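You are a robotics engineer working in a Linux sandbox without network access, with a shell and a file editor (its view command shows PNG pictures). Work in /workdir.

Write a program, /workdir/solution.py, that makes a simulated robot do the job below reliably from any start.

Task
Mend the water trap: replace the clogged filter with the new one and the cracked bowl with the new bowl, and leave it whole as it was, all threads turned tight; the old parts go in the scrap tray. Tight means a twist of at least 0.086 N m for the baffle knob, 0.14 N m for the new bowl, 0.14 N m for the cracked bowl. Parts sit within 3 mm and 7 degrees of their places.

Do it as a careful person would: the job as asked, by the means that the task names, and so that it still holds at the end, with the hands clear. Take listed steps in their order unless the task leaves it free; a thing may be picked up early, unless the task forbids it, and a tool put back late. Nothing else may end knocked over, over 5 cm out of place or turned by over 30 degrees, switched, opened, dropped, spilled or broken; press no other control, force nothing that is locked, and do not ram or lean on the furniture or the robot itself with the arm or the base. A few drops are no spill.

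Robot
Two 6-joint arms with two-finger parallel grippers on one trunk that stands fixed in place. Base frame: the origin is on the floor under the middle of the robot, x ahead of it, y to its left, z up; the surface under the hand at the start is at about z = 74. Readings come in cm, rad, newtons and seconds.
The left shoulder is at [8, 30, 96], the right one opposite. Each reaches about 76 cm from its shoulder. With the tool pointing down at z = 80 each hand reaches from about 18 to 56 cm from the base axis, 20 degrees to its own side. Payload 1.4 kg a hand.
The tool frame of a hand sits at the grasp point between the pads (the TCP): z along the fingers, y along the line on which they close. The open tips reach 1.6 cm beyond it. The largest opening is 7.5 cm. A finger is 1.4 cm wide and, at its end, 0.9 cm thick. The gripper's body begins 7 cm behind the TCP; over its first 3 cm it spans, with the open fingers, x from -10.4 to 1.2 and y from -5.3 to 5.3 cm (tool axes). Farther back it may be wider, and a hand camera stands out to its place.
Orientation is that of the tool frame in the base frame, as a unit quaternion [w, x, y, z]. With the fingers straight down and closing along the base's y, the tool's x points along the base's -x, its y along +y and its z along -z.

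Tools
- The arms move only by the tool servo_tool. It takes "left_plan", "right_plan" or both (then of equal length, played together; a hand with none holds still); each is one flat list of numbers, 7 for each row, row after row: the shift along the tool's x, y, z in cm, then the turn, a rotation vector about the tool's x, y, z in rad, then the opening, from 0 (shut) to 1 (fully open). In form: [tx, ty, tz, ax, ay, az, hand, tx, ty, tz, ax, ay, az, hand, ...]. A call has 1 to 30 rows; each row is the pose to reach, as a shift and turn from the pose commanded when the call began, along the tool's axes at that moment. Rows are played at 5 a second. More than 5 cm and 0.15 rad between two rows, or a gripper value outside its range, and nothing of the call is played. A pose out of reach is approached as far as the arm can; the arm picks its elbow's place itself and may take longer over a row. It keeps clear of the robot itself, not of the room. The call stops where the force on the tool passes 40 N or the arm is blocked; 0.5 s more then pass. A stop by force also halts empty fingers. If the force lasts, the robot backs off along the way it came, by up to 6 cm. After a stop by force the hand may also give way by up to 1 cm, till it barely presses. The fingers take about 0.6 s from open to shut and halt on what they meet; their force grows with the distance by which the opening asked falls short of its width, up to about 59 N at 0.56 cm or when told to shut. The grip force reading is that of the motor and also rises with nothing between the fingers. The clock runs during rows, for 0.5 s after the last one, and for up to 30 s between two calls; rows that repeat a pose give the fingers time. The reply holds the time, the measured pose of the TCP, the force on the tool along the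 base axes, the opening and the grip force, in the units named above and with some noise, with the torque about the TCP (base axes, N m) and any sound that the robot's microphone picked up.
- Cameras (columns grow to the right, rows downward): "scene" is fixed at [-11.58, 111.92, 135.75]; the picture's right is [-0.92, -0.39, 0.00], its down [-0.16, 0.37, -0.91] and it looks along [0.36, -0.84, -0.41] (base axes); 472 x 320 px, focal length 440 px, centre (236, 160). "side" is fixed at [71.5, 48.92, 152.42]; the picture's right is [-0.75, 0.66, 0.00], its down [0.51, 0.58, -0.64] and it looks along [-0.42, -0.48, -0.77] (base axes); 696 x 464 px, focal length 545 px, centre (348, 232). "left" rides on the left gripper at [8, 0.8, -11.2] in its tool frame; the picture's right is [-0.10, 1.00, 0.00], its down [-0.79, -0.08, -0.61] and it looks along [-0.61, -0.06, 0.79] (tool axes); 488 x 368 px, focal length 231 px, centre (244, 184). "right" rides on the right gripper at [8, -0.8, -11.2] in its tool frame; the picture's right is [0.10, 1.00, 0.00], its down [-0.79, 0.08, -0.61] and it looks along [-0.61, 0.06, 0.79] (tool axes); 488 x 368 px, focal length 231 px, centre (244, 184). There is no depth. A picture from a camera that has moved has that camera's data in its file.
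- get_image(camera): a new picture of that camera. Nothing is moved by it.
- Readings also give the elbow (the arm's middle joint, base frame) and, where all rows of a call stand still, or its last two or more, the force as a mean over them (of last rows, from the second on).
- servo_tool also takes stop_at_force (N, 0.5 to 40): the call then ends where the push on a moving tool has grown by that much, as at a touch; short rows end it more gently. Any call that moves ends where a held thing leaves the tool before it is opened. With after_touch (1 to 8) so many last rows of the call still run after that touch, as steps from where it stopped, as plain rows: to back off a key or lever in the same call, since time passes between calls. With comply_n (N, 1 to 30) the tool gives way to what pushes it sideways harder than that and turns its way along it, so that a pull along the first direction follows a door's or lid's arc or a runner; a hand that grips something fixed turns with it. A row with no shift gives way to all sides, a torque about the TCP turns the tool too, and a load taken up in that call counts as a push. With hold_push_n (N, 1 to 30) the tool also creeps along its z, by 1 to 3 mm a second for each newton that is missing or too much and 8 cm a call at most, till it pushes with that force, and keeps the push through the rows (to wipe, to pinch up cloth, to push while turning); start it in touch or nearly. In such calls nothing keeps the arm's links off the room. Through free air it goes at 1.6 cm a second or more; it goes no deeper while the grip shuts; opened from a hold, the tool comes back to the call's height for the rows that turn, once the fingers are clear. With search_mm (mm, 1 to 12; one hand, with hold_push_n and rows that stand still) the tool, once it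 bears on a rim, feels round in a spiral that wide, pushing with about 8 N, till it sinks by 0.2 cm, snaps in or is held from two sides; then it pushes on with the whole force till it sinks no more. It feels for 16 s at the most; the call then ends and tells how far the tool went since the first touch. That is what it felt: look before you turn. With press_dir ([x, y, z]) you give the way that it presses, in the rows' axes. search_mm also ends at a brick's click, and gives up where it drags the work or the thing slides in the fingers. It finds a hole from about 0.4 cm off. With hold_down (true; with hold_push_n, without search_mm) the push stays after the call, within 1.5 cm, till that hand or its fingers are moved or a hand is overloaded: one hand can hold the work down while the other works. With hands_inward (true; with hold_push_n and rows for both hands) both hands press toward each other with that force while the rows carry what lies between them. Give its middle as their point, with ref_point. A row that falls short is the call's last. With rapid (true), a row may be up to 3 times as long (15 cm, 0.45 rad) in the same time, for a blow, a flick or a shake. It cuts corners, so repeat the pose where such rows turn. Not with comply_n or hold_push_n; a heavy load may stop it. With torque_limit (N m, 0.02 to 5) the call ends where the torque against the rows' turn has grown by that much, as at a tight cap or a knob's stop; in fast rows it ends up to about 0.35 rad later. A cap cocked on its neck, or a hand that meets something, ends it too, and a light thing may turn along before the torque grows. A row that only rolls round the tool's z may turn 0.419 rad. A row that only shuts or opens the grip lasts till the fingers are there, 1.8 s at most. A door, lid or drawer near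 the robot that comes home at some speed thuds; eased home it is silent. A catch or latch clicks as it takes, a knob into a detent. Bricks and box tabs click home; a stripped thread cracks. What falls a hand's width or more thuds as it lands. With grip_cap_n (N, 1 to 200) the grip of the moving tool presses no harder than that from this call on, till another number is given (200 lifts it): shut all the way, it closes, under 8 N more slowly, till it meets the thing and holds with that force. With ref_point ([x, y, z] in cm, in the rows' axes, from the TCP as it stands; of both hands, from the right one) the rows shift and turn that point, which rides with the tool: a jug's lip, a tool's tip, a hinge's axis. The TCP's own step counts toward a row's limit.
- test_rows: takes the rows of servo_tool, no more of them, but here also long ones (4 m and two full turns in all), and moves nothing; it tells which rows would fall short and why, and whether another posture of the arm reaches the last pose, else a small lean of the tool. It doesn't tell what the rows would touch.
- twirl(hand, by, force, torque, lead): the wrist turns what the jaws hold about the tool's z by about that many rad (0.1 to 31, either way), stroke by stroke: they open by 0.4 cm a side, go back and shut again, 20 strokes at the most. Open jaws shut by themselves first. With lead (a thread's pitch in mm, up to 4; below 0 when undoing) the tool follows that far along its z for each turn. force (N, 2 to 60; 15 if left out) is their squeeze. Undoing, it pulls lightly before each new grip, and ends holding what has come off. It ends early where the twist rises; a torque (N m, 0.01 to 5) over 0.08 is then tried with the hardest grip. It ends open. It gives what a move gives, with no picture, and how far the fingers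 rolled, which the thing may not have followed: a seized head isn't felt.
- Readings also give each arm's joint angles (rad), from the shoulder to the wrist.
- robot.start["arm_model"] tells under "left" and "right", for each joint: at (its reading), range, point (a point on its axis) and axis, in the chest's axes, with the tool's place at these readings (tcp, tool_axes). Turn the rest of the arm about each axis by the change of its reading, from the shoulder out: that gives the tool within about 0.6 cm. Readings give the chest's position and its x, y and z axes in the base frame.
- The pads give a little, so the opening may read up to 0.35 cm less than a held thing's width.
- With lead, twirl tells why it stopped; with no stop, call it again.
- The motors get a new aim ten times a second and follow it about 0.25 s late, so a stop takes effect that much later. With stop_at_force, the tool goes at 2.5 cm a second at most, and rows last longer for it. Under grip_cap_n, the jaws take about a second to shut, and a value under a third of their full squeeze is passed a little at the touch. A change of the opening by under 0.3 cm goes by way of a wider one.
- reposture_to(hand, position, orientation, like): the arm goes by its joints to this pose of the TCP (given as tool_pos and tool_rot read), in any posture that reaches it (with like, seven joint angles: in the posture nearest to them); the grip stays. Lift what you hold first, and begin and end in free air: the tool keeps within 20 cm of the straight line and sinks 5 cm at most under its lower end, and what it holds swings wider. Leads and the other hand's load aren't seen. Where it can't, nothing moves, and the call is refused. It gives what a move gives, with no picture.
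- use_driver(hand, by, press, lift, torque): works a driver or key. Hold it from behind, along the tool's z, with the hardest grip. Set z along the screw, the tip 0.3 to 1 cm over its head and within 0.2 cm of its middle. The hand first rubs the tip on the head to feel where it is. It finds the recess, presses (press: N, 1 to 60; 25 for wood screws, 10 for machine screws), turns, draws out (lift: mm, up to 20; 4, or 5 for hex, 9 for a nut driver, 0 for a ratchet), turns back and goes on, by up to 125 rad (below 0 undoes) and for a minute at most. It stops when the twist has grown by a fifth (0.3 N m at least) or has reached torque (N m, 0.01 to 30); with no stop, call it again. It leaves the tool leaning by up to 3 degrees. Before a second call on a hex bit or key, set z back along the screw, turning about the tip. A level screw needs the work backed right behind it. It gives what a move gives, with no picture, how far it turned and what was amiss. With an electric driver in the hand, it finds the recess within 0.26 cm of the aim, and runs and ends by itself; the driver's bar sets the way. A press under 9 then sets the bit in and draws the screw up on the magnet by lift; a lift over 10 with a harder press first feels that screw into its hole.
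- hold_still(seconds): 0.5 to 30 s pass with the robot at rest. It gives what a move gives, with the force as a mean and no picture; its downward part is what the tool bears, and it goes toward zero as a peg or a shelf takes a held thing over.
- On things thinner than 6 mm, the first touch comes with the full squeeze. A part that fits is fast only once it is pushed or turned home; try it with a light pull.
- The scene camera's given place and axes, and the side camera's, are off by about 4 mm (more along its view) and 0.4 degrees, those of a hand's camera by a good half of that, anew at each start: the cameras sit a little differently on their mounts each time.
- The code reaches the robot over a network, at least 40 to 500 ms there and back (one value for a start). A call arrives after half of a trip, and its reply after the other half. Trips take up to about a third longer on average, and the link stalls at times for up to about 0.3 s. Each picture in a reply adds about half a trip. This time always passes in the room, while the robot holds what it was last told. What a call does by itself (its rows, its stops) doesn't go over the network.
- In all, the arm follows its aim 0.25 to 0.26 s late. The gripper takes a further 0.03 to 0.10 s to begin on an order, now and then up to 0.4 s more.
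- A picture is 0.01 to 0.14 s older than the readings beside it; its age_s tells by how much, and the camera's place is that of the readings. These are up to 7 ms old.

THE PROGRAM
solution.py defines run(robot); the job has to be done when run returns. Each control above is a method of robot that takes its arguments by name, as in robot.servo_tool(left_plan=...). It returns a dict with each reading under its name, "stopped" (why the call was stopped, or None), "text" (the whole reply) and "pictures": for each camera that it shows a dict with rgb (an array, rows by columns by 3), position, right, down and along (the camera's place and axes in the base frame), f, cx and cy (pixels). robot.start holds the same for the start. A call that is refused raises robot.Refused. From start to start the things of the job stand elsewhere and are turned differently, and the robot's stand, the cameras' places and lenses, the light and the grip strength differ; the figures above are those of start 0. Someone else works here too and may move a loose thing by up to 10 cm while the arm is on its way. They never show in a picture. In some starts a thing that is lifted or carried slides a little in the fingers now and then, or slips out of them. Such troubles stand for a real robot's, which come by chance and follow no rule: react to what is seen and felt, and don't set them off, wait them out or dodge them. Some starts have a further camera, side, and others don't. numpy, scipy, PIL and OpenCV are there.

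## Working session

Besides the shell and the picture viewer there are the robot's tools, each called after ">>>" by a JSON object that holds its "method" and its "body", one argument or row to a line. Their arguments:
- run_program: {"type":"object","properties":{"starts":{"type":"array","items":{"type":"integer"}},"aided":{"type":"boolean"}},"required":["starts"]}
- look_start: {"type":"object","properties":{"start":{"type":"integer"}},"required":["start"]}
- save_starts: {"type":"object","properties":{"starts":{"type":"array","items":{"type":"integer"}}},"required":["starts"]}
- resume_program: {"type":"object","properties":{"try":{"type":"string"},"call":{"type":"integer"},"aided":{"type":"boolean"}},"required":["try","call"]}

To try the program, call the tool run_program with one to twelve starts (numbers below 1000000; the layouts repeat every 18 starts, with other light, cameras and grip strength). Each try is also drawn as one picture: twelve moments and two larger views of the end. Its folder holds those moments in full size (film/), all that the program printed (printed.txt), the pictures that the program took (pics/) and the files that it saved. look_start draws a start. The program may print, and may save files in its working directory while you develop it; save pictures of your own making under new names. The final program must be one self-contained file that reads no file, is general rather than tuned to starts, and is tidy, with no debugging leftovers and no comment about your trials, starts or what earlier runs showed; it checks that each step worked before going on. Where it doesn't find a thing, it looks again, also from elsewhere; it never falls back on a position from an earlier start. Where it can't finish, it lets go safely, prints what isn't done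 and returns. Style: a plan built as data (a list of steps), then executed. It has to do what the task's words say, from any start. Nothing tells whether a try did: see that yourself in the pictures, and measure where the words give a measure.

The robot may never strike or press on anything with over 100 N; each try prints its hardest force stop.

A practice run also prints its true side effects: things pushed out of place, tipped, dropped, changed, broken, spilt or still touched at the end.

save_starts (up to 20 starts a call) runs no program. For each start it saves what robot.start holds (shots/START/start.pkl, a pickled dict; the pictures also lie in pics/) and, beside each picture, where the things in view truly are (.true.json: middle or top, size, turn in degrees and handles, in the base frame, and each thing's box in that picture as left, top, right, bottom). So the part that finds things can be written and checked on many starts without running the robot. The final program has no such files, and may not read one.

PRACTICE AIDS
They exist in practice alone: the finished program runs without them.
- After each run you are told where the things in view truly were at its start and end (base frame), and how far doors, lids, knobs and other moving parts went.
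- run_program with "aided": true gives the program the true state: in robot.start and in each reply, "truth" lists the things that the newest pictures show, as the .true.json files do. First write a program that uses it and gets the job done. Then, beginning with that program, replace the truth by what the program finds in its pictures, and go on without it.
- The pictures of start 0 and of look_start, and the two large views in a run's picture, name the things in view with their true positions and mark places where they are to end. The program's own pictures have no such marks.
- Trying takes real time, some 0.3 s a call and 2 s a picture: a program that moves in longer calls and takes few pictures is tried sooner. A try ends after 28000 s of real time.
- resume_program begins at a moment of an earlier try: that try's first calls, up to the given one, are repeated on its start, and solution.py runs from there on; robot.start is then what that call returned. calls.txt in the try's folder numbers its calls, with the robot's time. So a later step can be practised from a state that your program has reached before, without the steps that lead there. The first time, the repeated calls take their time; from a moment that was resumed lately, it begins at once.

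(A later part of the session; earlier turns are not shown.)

```bash
cd /workdir && ls && ls old src runs | head -120 && md5sum solution.py old/solution_final_a.py && wc -l src/*
```

```text
A.pkl
build.py
cal1.py
cal2.py
cal3.py
cal4.py
data.py
dev.py
exp
fing.py
fing2.py
fr.pkl
fr1.py
fr2.py
fr3.py
lg.sh
lib.py
mont.py
old
pics
runs
shots
solution.py
src
start0
sub.py
t1.py
t10.py
t11.py
t12.py
t13.py
t2.py
t20.py
t21.py
t22.py
t23.py
t24.py
t25.py
t26.py
t27.py
t28.py
t29.py
t3.py
t30.py
t31.py
t32.py
t33.py
t34.py
t35.py
t36.py
t37.py
t38.py
t39.py
t4.py
t40.py
t41.py
t42.py
t43.py
t44.py
t45.py
t46.py
t47.py
t48.py
t49.py
t5.py
t50.py
t51.py
t52.py
t53.py
t54.py
t55.py
t56.py
t57.py
t58.py
t6.py
t7.py
t8.py
t9.py
t_anchor.py
tidy1.py
tr.py
view
old:
solution_final_a.py
src_ctx10a
src_ctx11a
src_ctx2
src_ctx5
src_ctx6a
src_ctx7a
src_ctx8a
src_ctx9a

runs:
003_start0
004_start14
004_start9
005_start15
005_start2
006_start14
007_start14
008_start14
009_start14
010_start14
011_start14
012_start14
012_start9
013_start9
014_start9
015_start14
016_start14
017_start14
018_start14
019_start14
020_start12
020_start8
021_start14
022_start8
023_start1
023_start16
023_start3
023_start4
024_start1
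025_start1
025_start13
025_start7
026_start0
026_start10
026_start11
026_start2
026_start22
026_start24
026_start32
026_start33
026_start35
026_start5
026_start6
026_start9
027_start13
027_start16
027_start4
027_start6
028_start13
028_start6
029_start0
029_start16
029_start4
029_start6
030_start16
031_start1
031_start10
031_start14
031_start16
031_start2
031_start5
032_start11
032_start12
032_start3
032_start7
032_start8
032_start9
033_start13
033_start15
034_start13
034_start15
035_start14
035_start17
036_start57
036_start61
036_start62
036_start63
036_start65
036_start68
037_start100
037_start101
037_start102
037_start103
037_start104
037_start105
037_start106
037_start107
037_start108
037_start109
037_start110
037_start111
038_start107
038_start110
038_start128
038_start146
039_start63
040_start63
041_start202
041_start203
041_start204
041_start205
041_start206
041_start207
041_start208
041_start209
041_start210
041_start211
041_start212
86079315e20055e87eaa1b354c600cd9  solution.py
1a4686d45566e980fac427bcb32bdfe4  old/solution_final_a.py
    56 src/05_dev.py
   145 src/10_base.py
   250 src/20_view.py
   402 src/30_arm.py
   136 src/35_shapes.py
   293 src/40_things.py
   254 src/50_sight.py
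   292 src/55_watch.py
   284 src/60_job.py
   277 src/70_trap.py
    63 src/90_run.py
  2452 total
```

```bash
cd /workdir && cat src/55_watch.py src/60_job.py
```

```text
# ---------------------------------------------------------------- moving and looking

# Places in the base frame, for the left arm. The board is looked for from around a spot ahead of the robot.
AHEAD = (43.0, 0.0, 75.0)
PARKING = np.array([22.0, 42.0, 98.0])
MID_AIR = np.array([36.0, 18.0, 97.0])
SURVEY = (((40.0, 2.0, 90.0), 0.0), ((40.0, 8.0, 90.0), -0.9), ((31.0, 7.0, 93.0), 0.2),
          ((43.0, 14.0, 91.0), 0.5), ((42.0, 28.0, 92.0), -0.6), ((29.0, 27.0, 95.0), 0.1),
          ((28.0, 20.0, 92.0), 1.2), ((27.0, 12.0, 92.0), -1.4))
SURVEY_SHIFTS = (((0.0, 0.0, 0.0), 0.0), ((-3.0, 9.0, 0.0), 0.6), ((7.0, 7.0, -1.0), -0.5))
HEAD_TOP = ring_points([(2.9, radius) for radius in np.arange(2.0, 2.8, 0.15)], 90)


@dataclass
class Hold:
    """A part in a hand: its pose there, how the hand's camera first saw it, and whether it has slid since."""
    arm: Arm
    part: Part
    inside: Pose
    seen: Match
    slid: bool = False

    @property
    def pose(self):
        return self.arm.pose @ self.inside


class Mover:
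    """Both arms at the bench, one at work and the other waiting at the side."""

    def __init__(self, robot):
        self.arms = [Arm(robot, name, AHEAD) for name in ("right", "left")]
        self.bench = Bench()
        self.held = None
        self.grips_tried = []
        for arm in self.arms:
            arm.mount = fit_mount(View(robot.start["pictures"][arm.name]), arm.side)

    def travel(self, arm, goal, opening=None):
        """Takes one hand to a pose in free air, clear of all things."""
        for other in self.arms:
            if other is not arm and not other.parked:
                self.park(other)
        arm.parked = False
        self.swing_over(arm, goal, opening)

    def park(self, arm):
        self.swing_over(arm, arm.pointing_down(PARKING, 0.0))
        arm.parked = True

    def swing_over(self, arm, goal, opening=None):
        """Moves a hand in one arch or, where that is not clear, by way of the free air over the bench."""
        if arm.room(goal) < 0:
            raise Trouble(f"the {arm.name} arm does not reach {np.round(goal.p, 1)}")
        if clearance(self.bench, batch([arm.pose]), max(arm.width, opening or 0.0), None)[0] < 1.0:
            LOG('CRAMPED', arm.pose.p)  # DEV
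            arm.go(self.raised(arm, arm.pose, 0.0, 3.0), speed=7.0)
        if not any(self.arch_to(arm, goal, opening, 0.3) for _ in range(2)):
            self.arch_to(arm, arm.pointing_down(MID_AIR, -0.4), opening, 1.5)
            if not self.arch_to(arm, goal, opening, 1.2):
                raise Trouble(f"the {arm.name} hand finds no clear way to {np.round(goal.p, 1)}")

    def arch_to(self, arm, goal, opening, daring):
        """Takes the lowest arch that is clear, giving up so much of the usual distance at most. False where none is."""
        points, end = hand_points(max(arm.width, opening or 0.0)), arm.joints_for(goal)
        if self.held and self.held.arm is arm:
            points, opening = np.vstack([points, self.held.inside.place(ring_points(self.held.part.shape.rings))]), None
        ways = []
        for lift in (0.0, 0.07, 0.15, 0.25, 0.4):
            path = arm.arch(end, lift)
            swept = batch([arm.calibration.predict(q, arm.way)[0] for q in path]).place(points)
            gap, room = np.minimum(self.bench.gap(swept), self.bench.floor_gap(swept)).min(-1), arm.chain.room(path)
            short = min(gap.min() - min(gap[0] - 0.15, gap[-1] - 0.15, 2.3),
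                        25 * (room.min() - min(room[0], 0.02, room[-1])) + 0.1)
            ways.append((min(short, 0.0), path))
            if short >= 0:
                break
        short, path = max(ways, key=lambda way: way[0])
        LOG('travel', arm.name, goal.p, 'yaw %.1f' % yaw_of(goal), 'lift', len(ways), 'short %.2f' % short)  # DEV
        if short < -daring:
            return False
        there = arm.follow(path, opening=opening)
        if arm.stopped:
            raise Trouble(f"the {arm.name} arm was stopped on its way: {arm.stopped}")
        return there

    def glide_to(self, arm, goal, speed=7.0):
        if not arm.go(goal, speed=speed):
            raise Trouble(f"the {arm.name} hand was stopped near {np.round(goal.p, 1)}: {arm.stopped}")

    @staticmethod
    def raised(arm, tool, least, most):
        """The pose that lies as far over a tool pose, within these bounds, as the arm reaches with ease."""
        poses = batch([tool.moved(EZ * rise) for rise in np.linspace(least, max(least, most), 7)])
        return poses[max(int(np.cumprod(arm.room(poses) > 0.03).sum()) - 1, 0)]


class Watcher(Mover):
    """Keeps what is known of the bench up to date with the hands' cameras."""

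    def sight(self, arm, view):
        load = (self.held.part, view.tool @ self.held.inside) if self.held and self.held.arm is arm else None
        return Sight(view, np.median(arm.mat_colours, 0), self.bench, load)

    def look(self, arm):
        return self.sight(arm, arm.look())

    def survey(self, arm, shift, swivel):
        """Looks over one side of the table, and ties the arm's world frame to the board."""
        views = []
        for k, (place, yaw) in enumerate(SURVEY):
            goal = arm.pointing_down(np.add(place, shift), yaw + swivel)
            if arm.room(goal) > 0.01:
                self.travel(arm, goal, FULL_OPENING)
                views.append(arm.look())
            fixed = [view for view in views if view.fixed]
            if fixed and k in (2, len(SURVEY) - 1):
                offset = board_offset(fixed, 1 if arm.anchored else 7)
                arm.calibration.board += offset
                arm.anchored = True
                for view in views:
                    view.pose, view.tool = view.pose.moved(-offset), view.tool.moved(-offset)
        for other in self.arms:
            if not other.mat_colours:
                other.calibration.board = arm.calibration.board.copy()
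        return [self.sight(arm, view) for view in views] if arm.anchored else []

    def find(self, parts):
        """Looks over the whole table, from ever other places, till these parts are found."""
        for shift, swivel in SURVEY_SHIFTS:
            arms = sorted(self.arms, key=lambda arm: arm.parked)
            sights = [sight for arm in arms for sight in self.survey(arm, shift, swivel)]
            if all(arm.anchored for arm in self.arms):
                parts = [part for part in parts if not self.spot(part, sights)]
            if not parts:
                return
        raise Trouble("not found: " + ", ".join(part.name for part in parts))

    def spot(self, part, sights, least=0.05, postures=(False, True)):
        """Takes the pose of a part from the place that these sights speak for. False where there is none."""
        if self.bench.head.pose is None and part.name == "cracked bowl":
            postures = (False,)
        votes, pose = best_place(sights, part, postures)
        LOG('spot', part.name, '%.2f' % votes, pose and (pose.p, pose.axis), pose and ERR(self, part, pose))  # DEV
        if votes < least:
            return False
        part.pose, part.may_have_tumbled = self.bench.resting(part, pose), True
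        if self.bench.head.pose is None and part.name == "cracked bowl":
            self.bench.head.pose = along(at_height(pose.p, 0.0))
        return True

    def view_from_two_sides(self, point, height):
        """Two sights of a place from a hand that hovers over it, turned far apart."""
        best = (-np.inf,)
        for arm in [self.held.arm] if self.held else self.arms:
            offsets = np.outer([0, -8, -4, 4, 8, 14], unit(at_height(arm.shoulder - point, 0.0)))
            offsets, yaws = map(np.array, zip(*itertools.product(offsets, arm.bearing(point) + np.linspace(-2, 2, 17))))
            tools = batch([hand_pose(at_height(point, height) + offset, yaw) for offset, yaw in zip(offsets, yaws)])
            merit = ease_of(arm, self.bench, tools, FULL_OPENING, 0.0, margin=1.0)
            merit -= 0.25 * np.linalg.norm(offsets, axis=1)
            pairs = merit + merit[:, None] + 1.5 * np.minimum(np.abs(yaws - yaws[:, None]), 2.0) - 1.5 * arm.parked
            pairs -= 0.05 * np.abs(wrap(yaws - arm.yaw))[:, None]
            if pairs.max() > best[0]:
                best = (pairs.max(), arm, tools[np.array(np.unravel_index(pairs.argmax(), pairs.shape))])
        if len(best) == 1:
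            return []
        sights, arm = [], best[1]
        for k in range(2):
            self.travel(arm, best[2][k], FULL_OPENING)
            sights.append(self.look(arm))
        return sights

    def search(self, part):
        """Finds a part that is not where it was: near its last place, else anywhere."""
        bench = self.bench
        if part.pose is not None:
            part.lose(part.middle)
        LOG('search', part.name, part.last_place)  # DEV
        place, part.last_place = part.last_place, None
        if place is not None:
            sights = self.view_from_two_sides(place, 14.5)
            near_trap = part.kind and norm((place - bench.trap)[:2]) < 3.0
            if sights and (near_trap and self.gauge(part, sights) or self.spot(part, sights, 0.12)):
                return
        self.find([part])

    def locate(self, part):
        if part.pose is None and not (self.held and self.held.part is part):
            self.search(part)

    def confirm(self, part, sight, reach):
        """Refines the pose of a part that is about where it was. False where it is not seen there."""
        found = sight.recheck(part, part.pose, reach)
        LOG('   confirm', part.name, 'q %.2f shown %.2f' % (found.quality, found.shown), found.pose and (found.pose.p - part.pose.p, ERR(self, part, found.pose)))  # DEV
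        if found.quality < (0.55 if part.lying else 0.85) * part.enough or found.shown < 0.25:
            return False
        if part.kind is KNOB and part.may_have_tumbled:
            found.pose, part.may_have_tumbled = sight.right_way_round(part, found.pose), False
        ray = unit(sight.view.pose.p - part.middle)
        nearer = ray @ (found.pose.place(EZ * part.shape.height / 2) - part.middle)
        # A flat view tells little of the distance.
        found.pose = found.pose.moved(-ray * nearer * ramp(ray[2], 0.6, 0.35))
        rest = self.bench.resting(part, found.pose)
        part.pose = Pose(at_height(rest.p, part.pose.p[2]), rest.R) if self.bench.on_trap(part) else rest
        return True

    def notice(self, sight, but=None):
        """Whether a loose thing shows somewhere else than it was."""
        moved = False
        for part in self.bench.loose_things():
            if part is not but and part.pose is not None and support([sight], part, part.pose)[0] <= 0:
                before = part.pose
                if self.spot(part, [sight], 0.12, (False,)) and norm(part.pose.p - before.p) > 0.8:
                    LOG('NOTICED', part.name, before.p, part.pose.p)  # DEV
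                    moved = True
        return moved

    def gauge(self, part, sights):
        """Measures where on the trap's stud a part sits. False where it is not seen there."""
        kind, bench = part.kind, self.bench
        low, high = (kind.seat - 0.15, kind.entries[-1] + 0.3) if kind else (0.0, 0.0)
        shifts = lattice((EX, 0.39, 0.13), (EY, 0.39, 0.13), (EZ, (high - low) / 2, 0.15))
        guess = along(at_height(bench.trap, (low + high) / 2))
        found = match(sights, part, [guess], shifts, MOUNTED if kind else STANDING)
        LOG('   gauge', part.name, 'q %.2f shown %.2f' % (found.quality, found.shown), found.pose and (found.pose.p - bench.trap, found.pose.axis[:2], ERR(self, part, found.pose)))  # DEV
        if found.quality < 0.75 * part.enough or found.shown < 0.5:
            return False
        axis = found.pose.place(EZ * (part.shape.height / 2 if kind else STUD_TOP - 1.0))
        part.pose = along(at_height(axis, found.pose.p[2]))
        bench.head.pose = along(at_height(axis, 0.0))
        return True

    def inspect(self, part):
        """Looks at what is uppermost on the trap from two sides. False where that is not this part."""
        top = part.kind.loose + part.shape.height if part.kind else STUD_TOP
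        sights = self.view_from_two_sides(self.bench.trap, max(top, STUD_TOP) + 3.4)
        for sight in sights:
            self.notice(sight, part)
        return bool(sights) and self.gauge(part, sights)

    def note_hold(self, arm, part, pose, sight):
        """Notes that a hand has a part with this pose, and how that looks from its camera."""
        inward, seen = sight.view.tool.inverse(), sight.across(part, pose)
        self.held = Hold(arm, part, pinched(part, inward @ pose), Match(inward @ (seen.pose or pose), seen.quality))
        part.lose(pose.p)

    def check_grip(self):
        """Notes where the held part has slipped out of the fingers."""
        held = self.held
        if held and held.arm.width < 0.45 * held.part.kind.width:
            self.held = None
            held.part.lose(held.arm.pose.p)
            raise Trouble(f"the {held.part.name} slipped out of the fingers")

    def sits_still(self, sight):
        """Whether the held part sits in the fingers as it did; where not, its new pose is taken."""
        self.check_grip()
        held, tool = self.held, sight.view.tool
        part, before = held.part, tool @ held.seen.pose
        same = sight.across(part, before)
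        LOG('   in hand', part.name, 'q %.2f of %.2f' % (same.quality, held.seen.quality), same.pose and 'shift %.2f' % norm(same.pose.p - before.p), 'err', ERR(self, part, tool @ held.inside), 'w %.2f' % held.arm.width)  # DEV
        if same.quality > 0.45 * held.seen.quality and norm(same.pose.p - before.p) < 0.09:
            return True
        sunk = match([sight], part, [before], lattice((EZ, 1.4, 0.1)) - EZ * 0.8, SUNK)
        turns = [turn(EY * angle) for angle in np.arange(-4, 5) * 0.13]
        tips = [tool @ Pose(PINCH - R @ PINCH, R) @ held.inside for R in turns]
        shifts = lattice((tool.R[:, 0], 1.0, 0.17), (tool.R[:, 2], 1.5, 0.17)) - EZ * 0.5
        tipped = match([sight], part, tips, shifts, PINCHED, tool.R)
        found = tipped if tipped.quality > sunk.quality + 0.12 else sunk
        LOG('SLID?', part.name, 'sunk %.2f tipped %.2f' % (sunk.quality, tipped.quality), found.pose and (before.gap_to(found.pose), ERR(self, part, found.pose)))  # DEV
        if found.quality < max(0.5 * part.enough, same.quality - 0.1):
            return True
        self.note_hold(held.arm, part, found.pose, sight)
        self.held.slid = True
        return False

    def head_follows(self, before, after):
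        """Whether the trap's head has risen from one sight to the next."""
        points, (part, pose) = self.bench.trap + HEAD_TOP, after.load
        clear = ring_distance(sight_lines(points, after.view.pose.p), pose, part.shape.rings).min(1) > 0.3
        for sight, rise in ((before, 0.0), (after, 0.0), (after, 0.6)):
< truncated lines 284-310 >
...5.0, 15.1), [0.0])))
        gap = np.min([bench.gap(points + EZ * h, part) for h in (1.0, 2.2)], 0) - part.shape.radius
        reach = np.linalg.norm((points - arm.shoulder)[:, :2], axis=1)
        cost = (0.04 * np.linalg.norm(points - bench.trap, axis=1) + 0.1 * np.maximum(np.abs(reach - 34) - 4, 0)
                + 0.1 * np.maximum(20 + arm.shoulder[0] - points[:, 0], 0) + 0.4 * np.maximum(5.0 - gap, 0))
        sites = []
        for k in np.argsort(cost):
            if gap[k] > 2.0 and not bench.in_tray(points[k]) and all(norm(points[k] - s.p) > 5 for s, _ in sites):
                sites.append((along(points[k]), cost[k]))
        return sites[:6]

    def lying_sites(self, part):
        """Free places at which a part can be laid down, if it may be so that a hand can then stand it up."""
        sites = []
        for (site, cost), angle in itertools.product(self.free_sites(part)[:3], SPINS[::3]):
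            pose = along(site.p + EZ * part.shape.radius - heading(angle) * part.shape.height / 2, heading(angle))
            sites.append((pose, cost - max(self.ease_of_righting(part, pose), -6.0)))
        return sorted(sites, key=lambda site: site[1])

    def ease_of_righting(self, part, pose):
        return grasps(self.nearest_arm(), self.bench, part, pose, MANNERS[0])[1][LEANS == part.kind.righting].max()

    def tray_sites(self, part):
        """Places in the tray: for a bowl near one end, so that the other stays free."""
        bench, radius = self.bench, part.shape.radius
        half = TRAY_HALF[:2] - radius - 1.4
        spots = np.array([[x, y, TRAY_FLOOR] for x in np.linspace(-1, 1, 5) * half[0]
                          for y in np.linspace(-0.5, 0.5, 3) * half[1]])
        points = bench.tray.pose.place(spots)
        gap = bench.gap(points + EZ * 1.5, part) - radius
        cost = -0.5 * np.minimum(gap, 2.5) + 0.5 * (part.kind is BOWL) * (half[0] - np.abs(spots[:, 0]))
        return [(along(points[k]), cost[k]) for k in np.argsort(cost)[:8] if gap[k] > 0.6]

    def trap_sites(self, part):
        return [(along(at_height(self.bench.trap, part.kind.loose)), 0.0)]

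    def choose(self, part, manner, sites, lean, leeway, best):
        """The arm and grip that best move a part to one of the sites, if their merit beats best, and that merit."""
        choice = None
        for arm in sorted(self.arms, key=lambda arm: arm.parked):
            tools, merits = grasps(arm, self.bench, part, part.pose, manner)
            off = np.abs(wrap(LEANS - lean))[:, None]
            merits = np.where(off > leeway, -np.inf, merits - off - 0.7 * arm.parked)
            costs = 0.1 * np.abs(wrap(yaw_of(tools) - arm.bearing(part.pose.p)))
            for tried in self.grips_tried:
                costs += 0.5 * (np.linalg.norm(tools.gap_to(tried) * [1, 1, 1, 4, 4, 4], axis=1) < 1.3)
            merits = merits - costs.reshape(merits.shape)
            for row, (site, cost) in itertools.product(np.argsort(-merits.max(1)), sites):
                if merits[row].max() + 2.9 - cost > best:
                    tool = tools[row * len(SPINS) + merits[row].argmax()]
                    inside = pinched(part, tool.inverse() @ part.pose)
                    total = merits[row].max() + placings(arm, self.bench, part, site, inside)[1] - cost
                    if total > best:
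                        best, choice = total, (arm, tool, part.kind.width + manner.spare)
        LOG('choose', part.name, '%.2f' % best, choice and (choice[0].name, choice[1].p, choice[1].axis, manner.spare, manner.cant))  # DEV
        return choice, best

    def plan_move(self, part, sites, lean=0.0, leeway=np.pi, detour=DETOUR):
        """Where to take a part next, to the sites or by way of the board, and with which grip. None if none fits."""
        if part.kind is FILTER and part.lying:
            either_way = (part.pose, reversed_at(part.pose, part.shape.height / 2))
            part.pose = max(either_way, key=lambda pose: self.ease_of_righting(part, pose))
        ways = [(sites, 0.0, lean, leeway), (self.free_sites, detour, 0.0, np.pi)]
        ways += [(self.lying_sites, detour + 2 * DETOUR, np.pi / 2, np.pi)] * (not part.upright)
        best, move = -np.inf, None
        for (goal, extra, *liked), manner in itertools.product(ways, MANNERS):
            if BEST_MERIT - extra - manner.cost > best and not (manner.cant and goal == self.trap_sites):
                priced = [(site, cost + extra) for site, cost in goal(part)]
                choice, best = self.choose(part, manner, priced, *liked, best)
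                move = (goal, choice) if choice else move
        if move:
            self.grips_tried.append(move[1][1])
        return move

    def fetch(self, part, sites, lean=0.0, leeway=np.pi):
        """Picks a part up for one of the sites, with about this lean."""
        for attempt in range(8):
            if self.held:
                if self.held.part is part and not attempt:
                    return
                self.set_down(self.free_sites)
            self.locate(part)
            move = self.plan_move(part, sites, lean, leeway if attempt < 4 else np.pi, DETOUR + attempt)
            if move and self.pick(part, *move[1]):
                if move[0] == sites:
                    return
                self.set_down(move[0])
            elif not move and not self.draw_out(part) and not self.make_room(part):
                part.lose(part.middle)
                raise Trouble(f"neither hand can take the {part.name} where it is")
        raise Trouble(f"the {part.name} could not be picked up")

    def make_room(self, part):
        """Moves the nearest loose part further from this one. False where none is near that can be taken."""
        others = [other for other in self.bench.loose_things() if other.kind and other is not part]
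        for other in sorted(others, key=lambda other: norm(other.middle - part.middle)):
            move = norm(other.middle - part.middle) < 8.0 and self.plan_move(other, self.free_sites)
            if move:
                if self.pick(other, *move[1]):
                    self.set_down(move[0])
                return True
        return False

    def draw_out(self, part):
        """Pinches a lying part by its ends and draws it away from what is beside it. False where there is no room."""
        bench, opening = self.bench, part.shape.height + 1.1
        if not part.lying or opening > FULL_OPENING:
            return False
        bearing = np.arctan2(part.pose.axis[1], part.pose.axis[0])
        yaws = bearing + np.add.outer([np.pi / 2, -np.pi / 2], [0.0, 0.25, -0.25]).ravel()
        hands = batch([hand_pose(part.middle, yaw, lean) for yaw in yaws for lean in (0.0, 0.3, -0.3, 0.55, -0.55)])
        tools = hands.moved(-hands.R @ PINCH)
        low = bench.floor_gap(tools.place(hand_points(opening))).min(-1)
        tools = tools.moved(EZ * np.clip(0.22 - low, 0.0, 0.6)[:, None])
        merits = np.array([ease_of(arm, bench, tools, opening, part.kind.rise, part, 0.1) for arm in self.arms])
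        which, k = np.unravel_index(merits.argmax(), merits.shape)
        arm, tool, shifts = self.arms[which], tools[k], np.array([3.5 * heading(angle) for angle in SPINS])
        points = np.vstack([tool.place(hand_points(part.shape.height)), part.pose.place(ring_points(part.shape.rings))])
        gaps = np.array([bench.gap(points + share * shifts[:, None] + EZ * 0.3, part).min(-1)
                         for share in (0.0, 0.3, 0.6, 1.0)])
        ends = batch([tool.moved(shift) for shift in shifts])
        gain = np.where(gaps.min(0) > np.minimum(gaps[0], 0.3) - 0.05, gaps[-1] - gaps[0], 0.0)
        gain *= np.isfinite(ease_of(arm, bench, ends, part.kind.width + 1.6, part.kind.rise, part))
        LOG('draw out', part.name, merits.max(), gain.max(), shifts[gain.argmax()])  # DEV
        if not np.isfinite(merits.max()) or gain.max() < 0.5:
            return False
        if self.come_down(part, arm, tool, opening):
            arm.jaws(0.0, grip_cap_n=CARRY_GRIP)
            start, shift = arm.pose, shifts[gain.argmax()]
            arm.go(start.moved(EZ * 0.4), start.moved(EZ * 0.4 + shift), start.moved(shift), speed=4.0)
            self.leave_at(arm, part, part.pose.moved(shift))
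        return True

    def come_down(self, part, arm, tool, opening):
        """Brings the open fingers round a part, looking on the way. False where things are not as planned."""
        rise, planned = part.kind.rise, part.pose
        self.travel(arm, self.raised(arm, tool, rise, 10.5 - tool.p[2]), opening)
        for height in (0.72 * rise, 0.0):
            sight = self.look(arm)
            if not self.confirm(part, sight, 0.9) and sight.shown(part, part.pose) > 0.3:
                self.glide_to(arm, self.raised(arm, arm.pose, 0.0, 10.5 - arm.pose.p[2]))
                if self.bench.on_trap(part) or not self.spot(part, [sight], 0.12):
                    part.lose(part.middle)
                return False
            if norm(part.pose.p - planned.p) > 0.8 or angle_between(part.pose.axis, planned.axis) > 0.25:
                return False
            if height and self.notice(sight, part):
                return False
            S = swing(planned.axis, part.pose.axis)
            self.glide_to(arm, Pose(part.pose.p + S @ (tool.p - planned.p) + EZ * height, S @ tool.R))
        arm.relax(rest=0)
        sight = self.look(arm)
        if self.confirm(part, sight, 0.9) or sight.shown(part, part.pose) < 0.3:
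            inside = tool.local(planned.place(EZ * part.kind.pinch))
            for _ in range(3):
                miss = part.pose.place(EZ * part.kind.pinch) - arm.pose.place(inside)
                LOG('   at the part, miss', miss)  # DEV
                if norm(miss[:2]) < 0.3 or norm(miss) > 1.0 or arm.pose.axis[2] > -0.8:
                    break
                arm.trim(miss, inside)
            if norm(miss) < 0.55:
                return True
        self.glide_to(arm, arm.pose.moved(EZ * rise))
        return False

    def pick(self, part, arm, tool, opening):
        """Takes a part up. False where it turned out to lie elsewhere."""
        kind = part.kind
        if not self.come_down(part, arm, tool, opening):
            return False
        arm.jaws(0.0, grip_cap_n=CARRY_GRIP)
        before = self.look(arm)
        LOG('   gripped', part.name, arm.width)  # DEV
        if abs(arm.width - kind.width) > 0.45:
            self.let_go(arm, kind)
            raise Trouble(f"the fingers missed the {part.name}")
        squeezed = part.pose = part.pose.moved(-arm.pose.R[:, 1] * arm.pose.local(part.middle)[1])
        if self.confirm(part, before, 0.15) and norm(part.pose.p - squeezed.p) > 0.25:
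            part.pose = squeezed
        threaded = kind.pitch and self.bench.on_trap(part)
        self.note_hold(arm, part, part.pose, before)
        if threaded and not self.comes_free(before):
            self.leave_on_trap()
            raise Trouble(f"the {part.name} is still on its thread", back=1)
        self.lift(tool.p[2] + kind.rise)
        return True

    def lift(self, height):
        arm = self.held.arm
        self.glide_to(arm, Pose(at_height(arm.pose.p, height), arm.pose.R), speed=5.0)
        self.sits_still(self.look(arm))

    def comes_free(self, before):
        """Lifts the held part a little off the trap. False, and down again, where the whole trap comes along."""
        arm = self.held.arm
        down = arm.pose
        for rise in (0.75, 1.1, 1.45, 1.8):
            if arm.pose.p[2] < down.p[2] + 0.45:
                self.glide_to(arm, down.moved(EZ * rise), speed=3.0)
        if not self.head_follows(before, self.look(arm)):
            return True
        for _ in range(3):
            if arm.pose.p[2] > down.p[2] + 0.15:
                self.glide_to(arm, down, speed=3.0)
        return False

    def leave_on_trap(self):
        held = self.held
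        held.part.pose = along(at_height(self.bench.trap, held.part.kind.loose))
        self.let_go(held.arm, held.part.kind)

    def let_go(self, arm, kind):
        arm.relax(rest=0)
        arm.jaws(kind.width + 1.6)
        self.held = None
        self.glide_to(arm, self.raised(arm, arm.pose, 0.8 * kind.rise, kind.rise))

    def bring_over(self, sites):
        """Carries the held part to just over one of the sites. Gives that and the tool pose that sets it there."""
        arm, part = self.held.arm, self.held.part
        for _ in range(5):
            options = [(site, cost, *placings(arm, self.bench, part, site, self.held.inside, True))
                       for site, cost in sites(part)]
            site, _, tool, merit = max(options, key=lambda way: way[3] - way[1], default=(None, 0, None, -np.inf))
            if not np.isfinite(merit):
                raise Trouble(f"there is no room to put the {part.name} down")
            self.travel(arm, tool.moved(EZ * part.kind.rise))
            sight, tray = self.look(arm), self.bench.tray
            still = self.sits_still(sight)
            if self.bench.in_tray(site.p) and not self.confirm(tray, sight, 0.7):
                self.search(tray)
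            elif not self.notice(sight) and still:
                return site, tool
        raise Trouble(f"the {part.name} could not be brought to its place")

    def set_down(self, sites):
        arm, part = self.held.arm, self.held.part
        site, tool = self.bring_over(sites)
        self.glide_to(arm, tool.moved(EZ * 0.03), speed=6.0)
        self.check_grip()
        self.leave_at(arm, part, site)

    def leave_at(self, arm, part, site):
        """Lets go of a part that has been brought to a site, and sees how it has come to rest."""
        part.pose = site
        self.let_go(arm, part.kind)
        sight = self.look(arm)
        if not self.confirm(part, sight, 0.9) and not self.spot(part, [sight], 0.12):
            self.search(part)

    def recover(self):
        """Frees the hands after a step that went wrong: what is held goes down on the board."""
        self.check_grip()
        held = self.held
        if held and held.part.kind.pitch and self.bench.on_trap(held.part, held.pose):
            if held.pose.p[2] < held.part.kind.entries[-1] + 0.5 and not self.comes_free(self.look(held.arm)):
                self.leave_on_trap()
        for arm in self.arms:
            if not arm.parked:
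                if not (self.held and self.held.arm is arm):
                    arm.jaws(min(max(arm.width, 2.0) + 1.6, FULL_OPENING))
                near_trap = norm((arm.pose.p - self.bench.trap)[:2]) < 3.0 if self.bench.head.pose else False
                arm.go(self.raised(arm, arm.pose, 0.0, (13.0 if near_trap else 8.0) - arm.pose.p[2]), speed=5.0)
        if self.held:
            self.sits_still(self.look(self.held.arm))
            standing = self.held.pose.axis[2] > 0.5
            self.set_down(lambda part: self.free_sites(part) + ([] if standing else self.lying_sites(part)))
```

```bash
cd /workdir && tail -12 src/55_watch.py; echo -------; head -24 src/60_job.py; echo -------; cat src/70_trap.py src/90_run.py
```

```text
        points, (part, pose) = self.bench.trap + HEAD_TOP, after.load
        clear = ring_distance(sight_lines(points, after.view.pose.p), pose, part.shape.rings).min(1) > 0.3
        for sight, rise in ((before, 0.0), (after, 0.0), (after, 0.6)):
            clear &= sight.view.shows(sight.view.pixels(points + EZ * rise))
        if clear.sum() < 30:
            return False
        patch = before.view.sample(before.sharp, before.view.pixels(points[clear]))
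        shifts = lattice((EZ, 0.7, 0.05), (after.view.pose.R[:, 0], 0.15, 0.05)) + EZ * 0.5
        shifted = after.view.sample(after.sharp, after.view.pixels(points[clear] + shifts[:, None]))
        misfit = np.abs(shifted - patch).mean((1, 2))
        LOG('   head', clear.sum(), shifts[misfit.argmin()], 'risen %.3f still %.3f' % (misfit[shifts[:, 2] > 0.22].min(), misfit[shifts[:, 2] < 0.22].min()), 'rise', after.view.tool.p - before.view.tool.p, ERR(self, self.bench.head, self.bench.head.pose))  # DEV
        return shifts[misfit.argmin(), 2] > 0.22
-------


# ---------------------------------------------------------------- picking up and setting down

CARRY_GRIP, TWIST_GRIP, HARDEST_GRIP = 15.0, 20.0, 55.0
BEST_MERIT, DETOUR = 5.8, 2.5


class Handler(Watcher):
    """Moves loose parts from place to place."""

    def nearest_arm(self):
        return min(self.arms, key=lambda arm: norm((arm.shoulder - self.bench.trap)[:2]))

    def free_sites(self, part):
        """Places on the board with room around them, with a cost for being far from the trap or the arm."""
        bench, arm = self.bench, self.nearest_arm()
        points = np.array(list(itertools.product(np.arange(-10.0, 10.1), np.arange(-15.0, 15.1), [0.0])))
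        gap = np.min([bench.gap(points + EZ * h, part) for h in (1.0, 2.2)], 0) - part.shape.radius
        reach = np.linalg.norm((points - arm.shoulder)[:, :2], axis=1)
        cost = (0.04 * np.linalg.norm(points - bench.trap, axis=1) + 0.1 * np.maximum(np.abs(reach - 34) - 4, 0)
                + 0.1 * np.maximum(20 + arm.shoulder[0] - points[:, 0], 0) + 0.4 * np.maximum(5.0 - gap, 0))
        sites = []
        for k in np.argsort(cost):
-------


# ---------------------------------------------------------------- work on the trap

class Twist:
    """A hand that turns a threaded part stroke by stroke, following the thread up or down."""

    def __init__(self, arm, part, lean, low, high):
        self.arm, self.kind, self.foot, self.lean = arm, part.kind, part.pose.p, lean
        self.low, self.high, self.middle = low, high, (low + high) / 2

    @property
    def yaw(self):
        return self.middle + wrap(self.arm.yaw - self.middle)

    def tool(self, yaw, climb=0.0):
        return along(self.foot + EZ * climb) @ grip(self.kind, yaw, self.lean)

    def roll(self, yaw, pitch=0.0, **options):
        start = self.yaw
        yaws = np.linspace(start, yaw, int(abs(yaw - start) / 0.1) + 2)[1:]
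        done = self.arm.glide([self.tool(y, pitch * (y - start) / (2 * np.pi)) for y in yaws], **options)
        height = self.foot[2] + pitch * (self.yaw - start) / (2 * np.pi)
        self.foot = at_height(self.foot, np.clip(height, self.kind.seat, self.kind.loose))
        return done

    def wind(self, start, end, force, **options):
        """Grips the part at one yaw and turns it to another. Gives the turns made, and whether the twist rose."""
        arm = self.arm
        if not self.roll(start):
            raise Trouble(f"the {arm.name} hand was stopped beside the trap: {arm.stopped}")
        arm.jaws(0.0, grip_cap_n=force)
        if abs(arm.width - self.kind.width) > 0.6:
            raise Trouble("the fingers missed what they were to turn")
        self.roll(end, self.kind.pitch, **options)
        LOG('   stroke w %.2f' % arm.width, 'rolled %.2f' % (self.yaw - start), self.tool(end).gap_to(arm.pose)[:3], 'lag %.0f' % (1000 * (arm.aim - arm.q)[5]), arm.reply[arm.name + '_ft_torque'])  # DEV
        return abs(self.yaw - start) / (2 * np.pi), "torque" in (arm.stopped or "")

    def release(self):
        self.arm.relax(rest=0)
        self.arm.jaws(self.kind.width + 1.8)

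    def stroke(self, start, end, force, **options):
        outcome = self.wind(start, end, force, **options)
        self.release()
        return outcome

    def undo(self, turns, force):
        """Breaks the thread loose with a short, firm stroke and makes the rest of the turns with long ones."""
        if turns > 0.15:
            turns -= self.stroke(self.middle - 0.4, self.middle + 0.4, force, speed=5.0)[0]
        count = int(np.ceil(2 * np.pi * turns / (self.high - self.low) - 0.1))
        for _ in range(count):
            half = min(np.pi * turns / count, (self.high - self.low) / 2)
            self.stroke(self.middle - half, self.middle + half, max(TWIST_GRIP, force - 15.0))
            self.arm.look()

    def do_up(self, turns):
        """Turns till the part seats, then slowly till the twist is twice what counts as tight. False if never."""
        kind = self.kind
        while turns > 0:
            made, seated = self.stroke(self.high, self.low, TWIST_GRIP, torque_limit=kind.tight)
            turns -= max(made, 0.1)
            self.arm.look()
            if (seated or turns <= 0) and any(
                    self.stroke(self.middle + 0.2, self.middle - 0.2, force, speed=1.6, torque_limit=2 * kind.tight)[1]
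                    for force in (kind.force, kind.force, kind.force + 15.0)):
                return True
        return False

    def rising_yaw(self, near):
        """The yaw nearest to this one at which the hand can rise off the trap."""
        yaws = np.linspace(self.low, self.high, 17)
        room = self.arm.room(batch([self.tool(yaw, self.kind.rise) for yaw in yaws]))
        return yaws[(np.minimum(room, 0.08) - 0.02 * np.abs(yaws - near)).argmax()]

    def leave(self):
        """The pose over the part that the hand can rise to."""
        self.roll(self.rising_yaw(self.yaw))
        return self.tool(self.yaw, self.kind.rise)


FEELERS = np.array([0.085 * np.sqrt(k) * heading(2.4 * k) for k in range(10)])


class Fitter(Handler):
    """The steps of the repair. Each can be begun again after a mishap."""

    def look_round(self):
        bench = self.bench
        things = (bench.parts["cracked bowl"], bench.tray, bench.parts["new bowl"], bench.parts["new filter"])
        self.find([thing for thing in things if thing.pose is None])
        for part in (bench.parts["baffle knob"], bench.parts["clogged filter"]):
            part.pose = along(at_height(bench.trap, part.kind.seat))

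    def stroke_range(self, part):
        """The arm, the lean and the widest range of yaws with which a part on the trap can be turned."""
        kind, best = part.kind, (0.5, None)
        for arm, lean in itertools.product(self.arms, (0.0, -0.1, -0.2)):
            yaws = arm.bearing(self.bench.trap) + np.arange(-2.2, 2.21, 0.05)
            tools = along(part.pose.p) @ batch([grip(kind, yaw, lean) for yaw in yaws])
            gap = self.bench.gap(tools.place(hand_points(kind.width + 1.8)), part).min(-1)
            spans, count = ndi.label((arm.room(tools) > 0.07) & (gap > 0.25))
            for span in range(1, count + 1):
                low, high = yaws[spans == span][[0, -1]]
                merit = high - low + 2 * lean - 0.3 * arm.parked - 0.02 * norm(arm.shoulder - tools.p[0]) + 1.0
                if merit > best[0] and high - low > 0.8:
                    best = (merit, (arm, lean, low, high))
        if best[1] is None:
            raise Trouble(f"neither hand has room to turn the {part.name}")
        LOG('strokes', best[1][0].name, best[1][1:])  # DEV
        return best[1]

    def straddle(self, part):
        """Brings the open fingers down round a part on the trap."""
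        kind = part.kind
        arm, lean, low, high = self.stroke_range(part)
        twist, yaws = Twist(arm, part, lean, low, high), np.linspace(low, high, 9)
        tools = batch([twist.tool(yaw) for yaw in yaws])
        merit = ease_of(arm, self.bench, tools, kind.width + 1.8, kind.rise, part)
        tool = tools[(merit - 0.2 * np.abs(yaws - yaws[4])).argmax()]
        self.travel(arm, tool.moved(EZ * kind.rise), kind.width + 1.8)
        arm.look()
        self.glide_to(arm, tool.moved(EZ * kind.rise * 0.7))
        self.glide_to(arm, tool)
        arm.look()
        return twist

    def height_on_trap(self, part):
        """How high the foot of a part sits on the trap, or None where it is found elsewhere."""
        if not self.inspect(part):
            part.lose(self.bench.trap)
            self.search(part)
        return part.pose.p[2] if self.bench.on_trap(part) else None

    def unscrew(self, name):
        """Undoes a part's thread and lifts it off; it is not let go once it may be loose."""
        part = self.bench.parts[name]
        kind = part.kind
        for force in (kind.force + 5.0, HARDEST_GRIP):
            height = self.height_on_trap(part)
            if height is None:
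                return
            twist = self.straddle(part)
            twist.undo((kind.loose - max(height, kind.seat)) / kind.pitch - 0.35, force)
            if any(self.twist_off(twist, part) for _ in range(3)):
                return
            self.glide_to(twist.arm, twist.leave())
        raise Trouble(f"the {name} does not come loose")

    def twist_off(self, twist, part):
        """Makes one more stroke and takes the part up. False where its thread still holds."""
        arm = twist.arm
        twist.wind(twist.low, twist.rising_yaw(twist.high), TWIST_GRIP)
        before = self.look(arm)
        pose = arm.pose @ grip(part.kind, 0.0, twist.lean).inverse()
        self.note_hold(arm, part, before.across(part, pose).pose or pose, before)
        if self.comes_free(before):
            self.lift(twist.tool(0.0).p[2] + part.kind.rise)
            return True
        twist.release()
        self.held, part.pose = None, along(twist.foot)
        return False

    def scrap(self, name):
        part, bench = self.bench.parts[name], self.bench
        if bench.tray.pose is None:
            self.search(bench.tray)
        self.locate(part)
        if self.held or not bench.in_tray(part.middle, 0.8):
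            self.fetch(part, self.tray_sites)
            self.set_down(self.tray_sites)
        if not bench.in_tray(part.middle, 0.8):
            raise Trouble(f"the {name} is not in the tray")

    def set_aside(self, name):
        part = self.bench.parts[name]
        self.locate(part)
        if self.held or self.bench.on_trap(part):
            self.fetch(part, self.free_sites)
            self.set_down(self.free_sites)
        if self.bench.on_trap(part):
            raise Trouble(f"the {name} is still on the trap")

    def measure_stud(self):
        if not self.inspect(self.bench.head):
            raise Trouble("the bare stud of the trap is not seen")

    def mount(self, name):
        """Lowers a part over the stud till it rests on the trap."""
        part = self.bench.parts[name]
        kind = part.kind
        self.locate(part)
        if not self.bench.on_trap(part) or part.pose.p[2] > kind.loose + 0.25:
            self.fetch(part, self.trap_sites, kind.lean, kind.leeway)
            self.lower_over_stud()
            self.leave_on_trap()
        height = self.height_on_trap(part)
        if height is None or height > kind.loose + 0.25:
            raise Trouble(f"the {name} did not go onto the trap")

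    def insist_on_grip(self):
        """A part that has slid in the fingers is no longer known finely enough for the stud."""
        if self.held.slid:
            raise Trouble(f"the {self.held.part.name} slid in the fingers and needs a new grip")

    def lower_over_stud(self):
        """Takes the held part down to where it rests."""
        self.insist_on_grip()
        arm, kind, foot = self.held.arm, self.held.part.kind, self.held.inside.p
        R = self.bring_over(self.trap_sites)[1].R
        for height in kind.entries:
            if not any(self.slips_over(at_height(self.bench.trap + feeler, height), R) for feeler in FEELERS):
                raise Trouble(f"the {self.held.part.name} does not go over the stud")
        above = np.inf
        while 0.35 < self.held.pose.p[2] - kind.loose < above - 0.2:
            above = self.held.pose.p[2] - kind.loose
            lower = at_height(self.bench.trap, kind.loose + max(above - 0.9, 0.0))
            self.glide_to(arm, Pose(lower - R @ foot, R), speed=3.0)
            LOG('     down', arm.pose.place(foot) - self.bench.trap)  # DEV

    def slips_over(self, entry, R):
        """Centres the held part's foot over a point and lowers it. False where it comes down on an edge there."""
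        self.insist_on_grip()
        arm, foot = self.held.arm, self.held.inside.p
        start = Pose(entry - 0.45 * arm.dip_way(foot)[0] - R @ foot, R)
        if abs(arm.pose.p[2] - start.p[2] - 1.0) > 0.5:
            self.glide_to(arm, start.moved(EZ * 1.0))
        self.glide_to(arm, start, speed=5.0)
        arm.relax(rest=0)
        for _ in range(2):
            self.sits_still(self.look(arm))
            self.insist_on_grip()
            self.centre(foot, entry)
        for push in (0.55, 1.0):
            if self.held.pose.p[2] > entry[2] - 0.26:
                arm.dip(self.held.pose.p[2] - entry[2] + push, foot)
                LOG('     dipped', arm.pose.place(foot) - entry)  # DEV
        sight = self.look(arm)
        self.sits_still(sight)
        self.insist_on_grip()
        return self.held.pose.p[2] < entry[2] - 0.24 or bool(self.held.part.kind.pitch) and not self.comes_free(sight)

    def centre(self, foot, entry):
        arm = self.held.arm
        for _ in range(10):
            at = arm.pose.place(foot)
            miss = entry - at - arm.dip_way(foot)[0] * (at[2] - entry[2])
            LOG('     miss', miss[:2], 'above %.2f' % (at[2] - entry[2]))  # DEV
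            if norm(miss) < 0.05:
                break
            arm.trim(miss, foot)

    def screw_on(self, name):
        part = self.bench.parts[name]
        kind = part.kind
        if not self.bench.on_trap(part):
            raise Trouble(f"the {name} is not on the trap", back=1)
        twist = self.straddle(part)
        tight = twist.do_up((part.pose.p[2] - kind.seat) / kind.pitch + 2.0)
        part.pose = along(twist.foot)
        self.glide_to(twist.arm, twist.leave())
        height = self.height_on_trap(part)
        if height is None or height > kind.seat + 0.2 or not tight:
            raise Trouble(f"the {name} did not screw down tight", back=1)

    def check_scrap(self):
        """Makes sure that the tray stands where it was and holds both old parts."""
        bench = self.bench
        self.search(bench.tray)
        for name in ("cracked bowl", "clogged filter"):
            self.scrap(name)

    def withdraw(self):
        for arm in self.arms:
            if not arm.parked:
                self.park(arm)


# ---------------------------------------------------------------- the plan

@dataclass
class Step:
    """One step of the repair. Where one that is not needed by the next cannot be done, the work goes on."""
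    words: str
    action: object
    things: tuple = ()
    needed: bool = True


PLAN = [
    Step("find the trap, the tray and the new parts", Fitter.look_round),
    Step("unscrew the cracked bowl", Fitter.unscrew, ("cracked bowl",)),
    Step("put the cracked bowl in the scrap tray", Fitter.scrap, ("cracked bowl",), needed=False),
    Step("unscrew the baffle knob", Fitter.unscrew, ("baffle knob",)),
    Step("set the baffle knob aside", Fitter.set_aside, ("baffle knob",)),
    Step("put the clogged filter in the scrap tray", Fitter.scrap, ("clogged filter",), needed=False),
    Step("measure the bare stud", Fitter.measure_stud),
    Step("put the new filter on the stud", Fitter.mount, ("new filter",)),
    Step("put the baffle knob on the stud", Fitter.mount, ("baffle knob",)),
    Step("screw the baffle knob tight", Fitter.screw_on, ("baffle knob",)),
    Step("put the new bowl on the trap", Fitter.mount, ("new bowl",)),
    Step("screw the new bowl tight", Fitter.screw_on, ("new bowl",)),
    Step("check that the old parts are in the tray", Fitter.check_scrap),
]
FREE_THE_HANDS = Step("free the hands", Fitter.recover)
WITHDRAW = Step("take the hands clear", Fitter.withdraw)
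TRIES_PER_STEP, TRIES_WHERE_NOT_NEEDED = 7, 4


def run(robot):
    robot = Tap(robot)  # DEV
    fitter, done, failures = Fitter(robot), 0, [0] * len(PLAN)
    fitter, done = RESTORE(robot) or (fitter, 0)  # DEV

    def attempt(step):
        """The trouble that a step ran into, or None."""
        try:
            step.action(fitter, *step.things)
        except Exception as trouble:
            print(f"Trouble while trying to {step.words}: {trouble}")
            LOG('TROUBLE', step.words, trouble, '' if isinstance(trouble, Trouble) else 'UNEXPECTED ' + __import__('traceback').format_exc())  # DEV
            return trouble
        return None

    while done < len(PLAN) and failures[done] < TRIES_PER_STEP:
        step = PLAN[done]
        LOG('=====', done, step.words); STORE(robot, fitter, done)  # DEV
        trouble = attempt(step)
        if trouble is None:
            done += 1
            continue
        failures[done] += 1
        put_off = not step.needed and failures[done] >= TRIES_WHERE_NOT_NEEDED
        done += 1 if put_off else -getattr(trouble, "back", 0)
        all(attempt(FREE_THE_HANDS) for _ in range(3))
    left = PLAN[done:]
    if all(attempt(WITHDRAW) for _ in range(3)):
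        left.append(WITHDRAW)
    print("Not done: " + "; ".join(step.words for step in left) if left else "The water trap is mended.")
```

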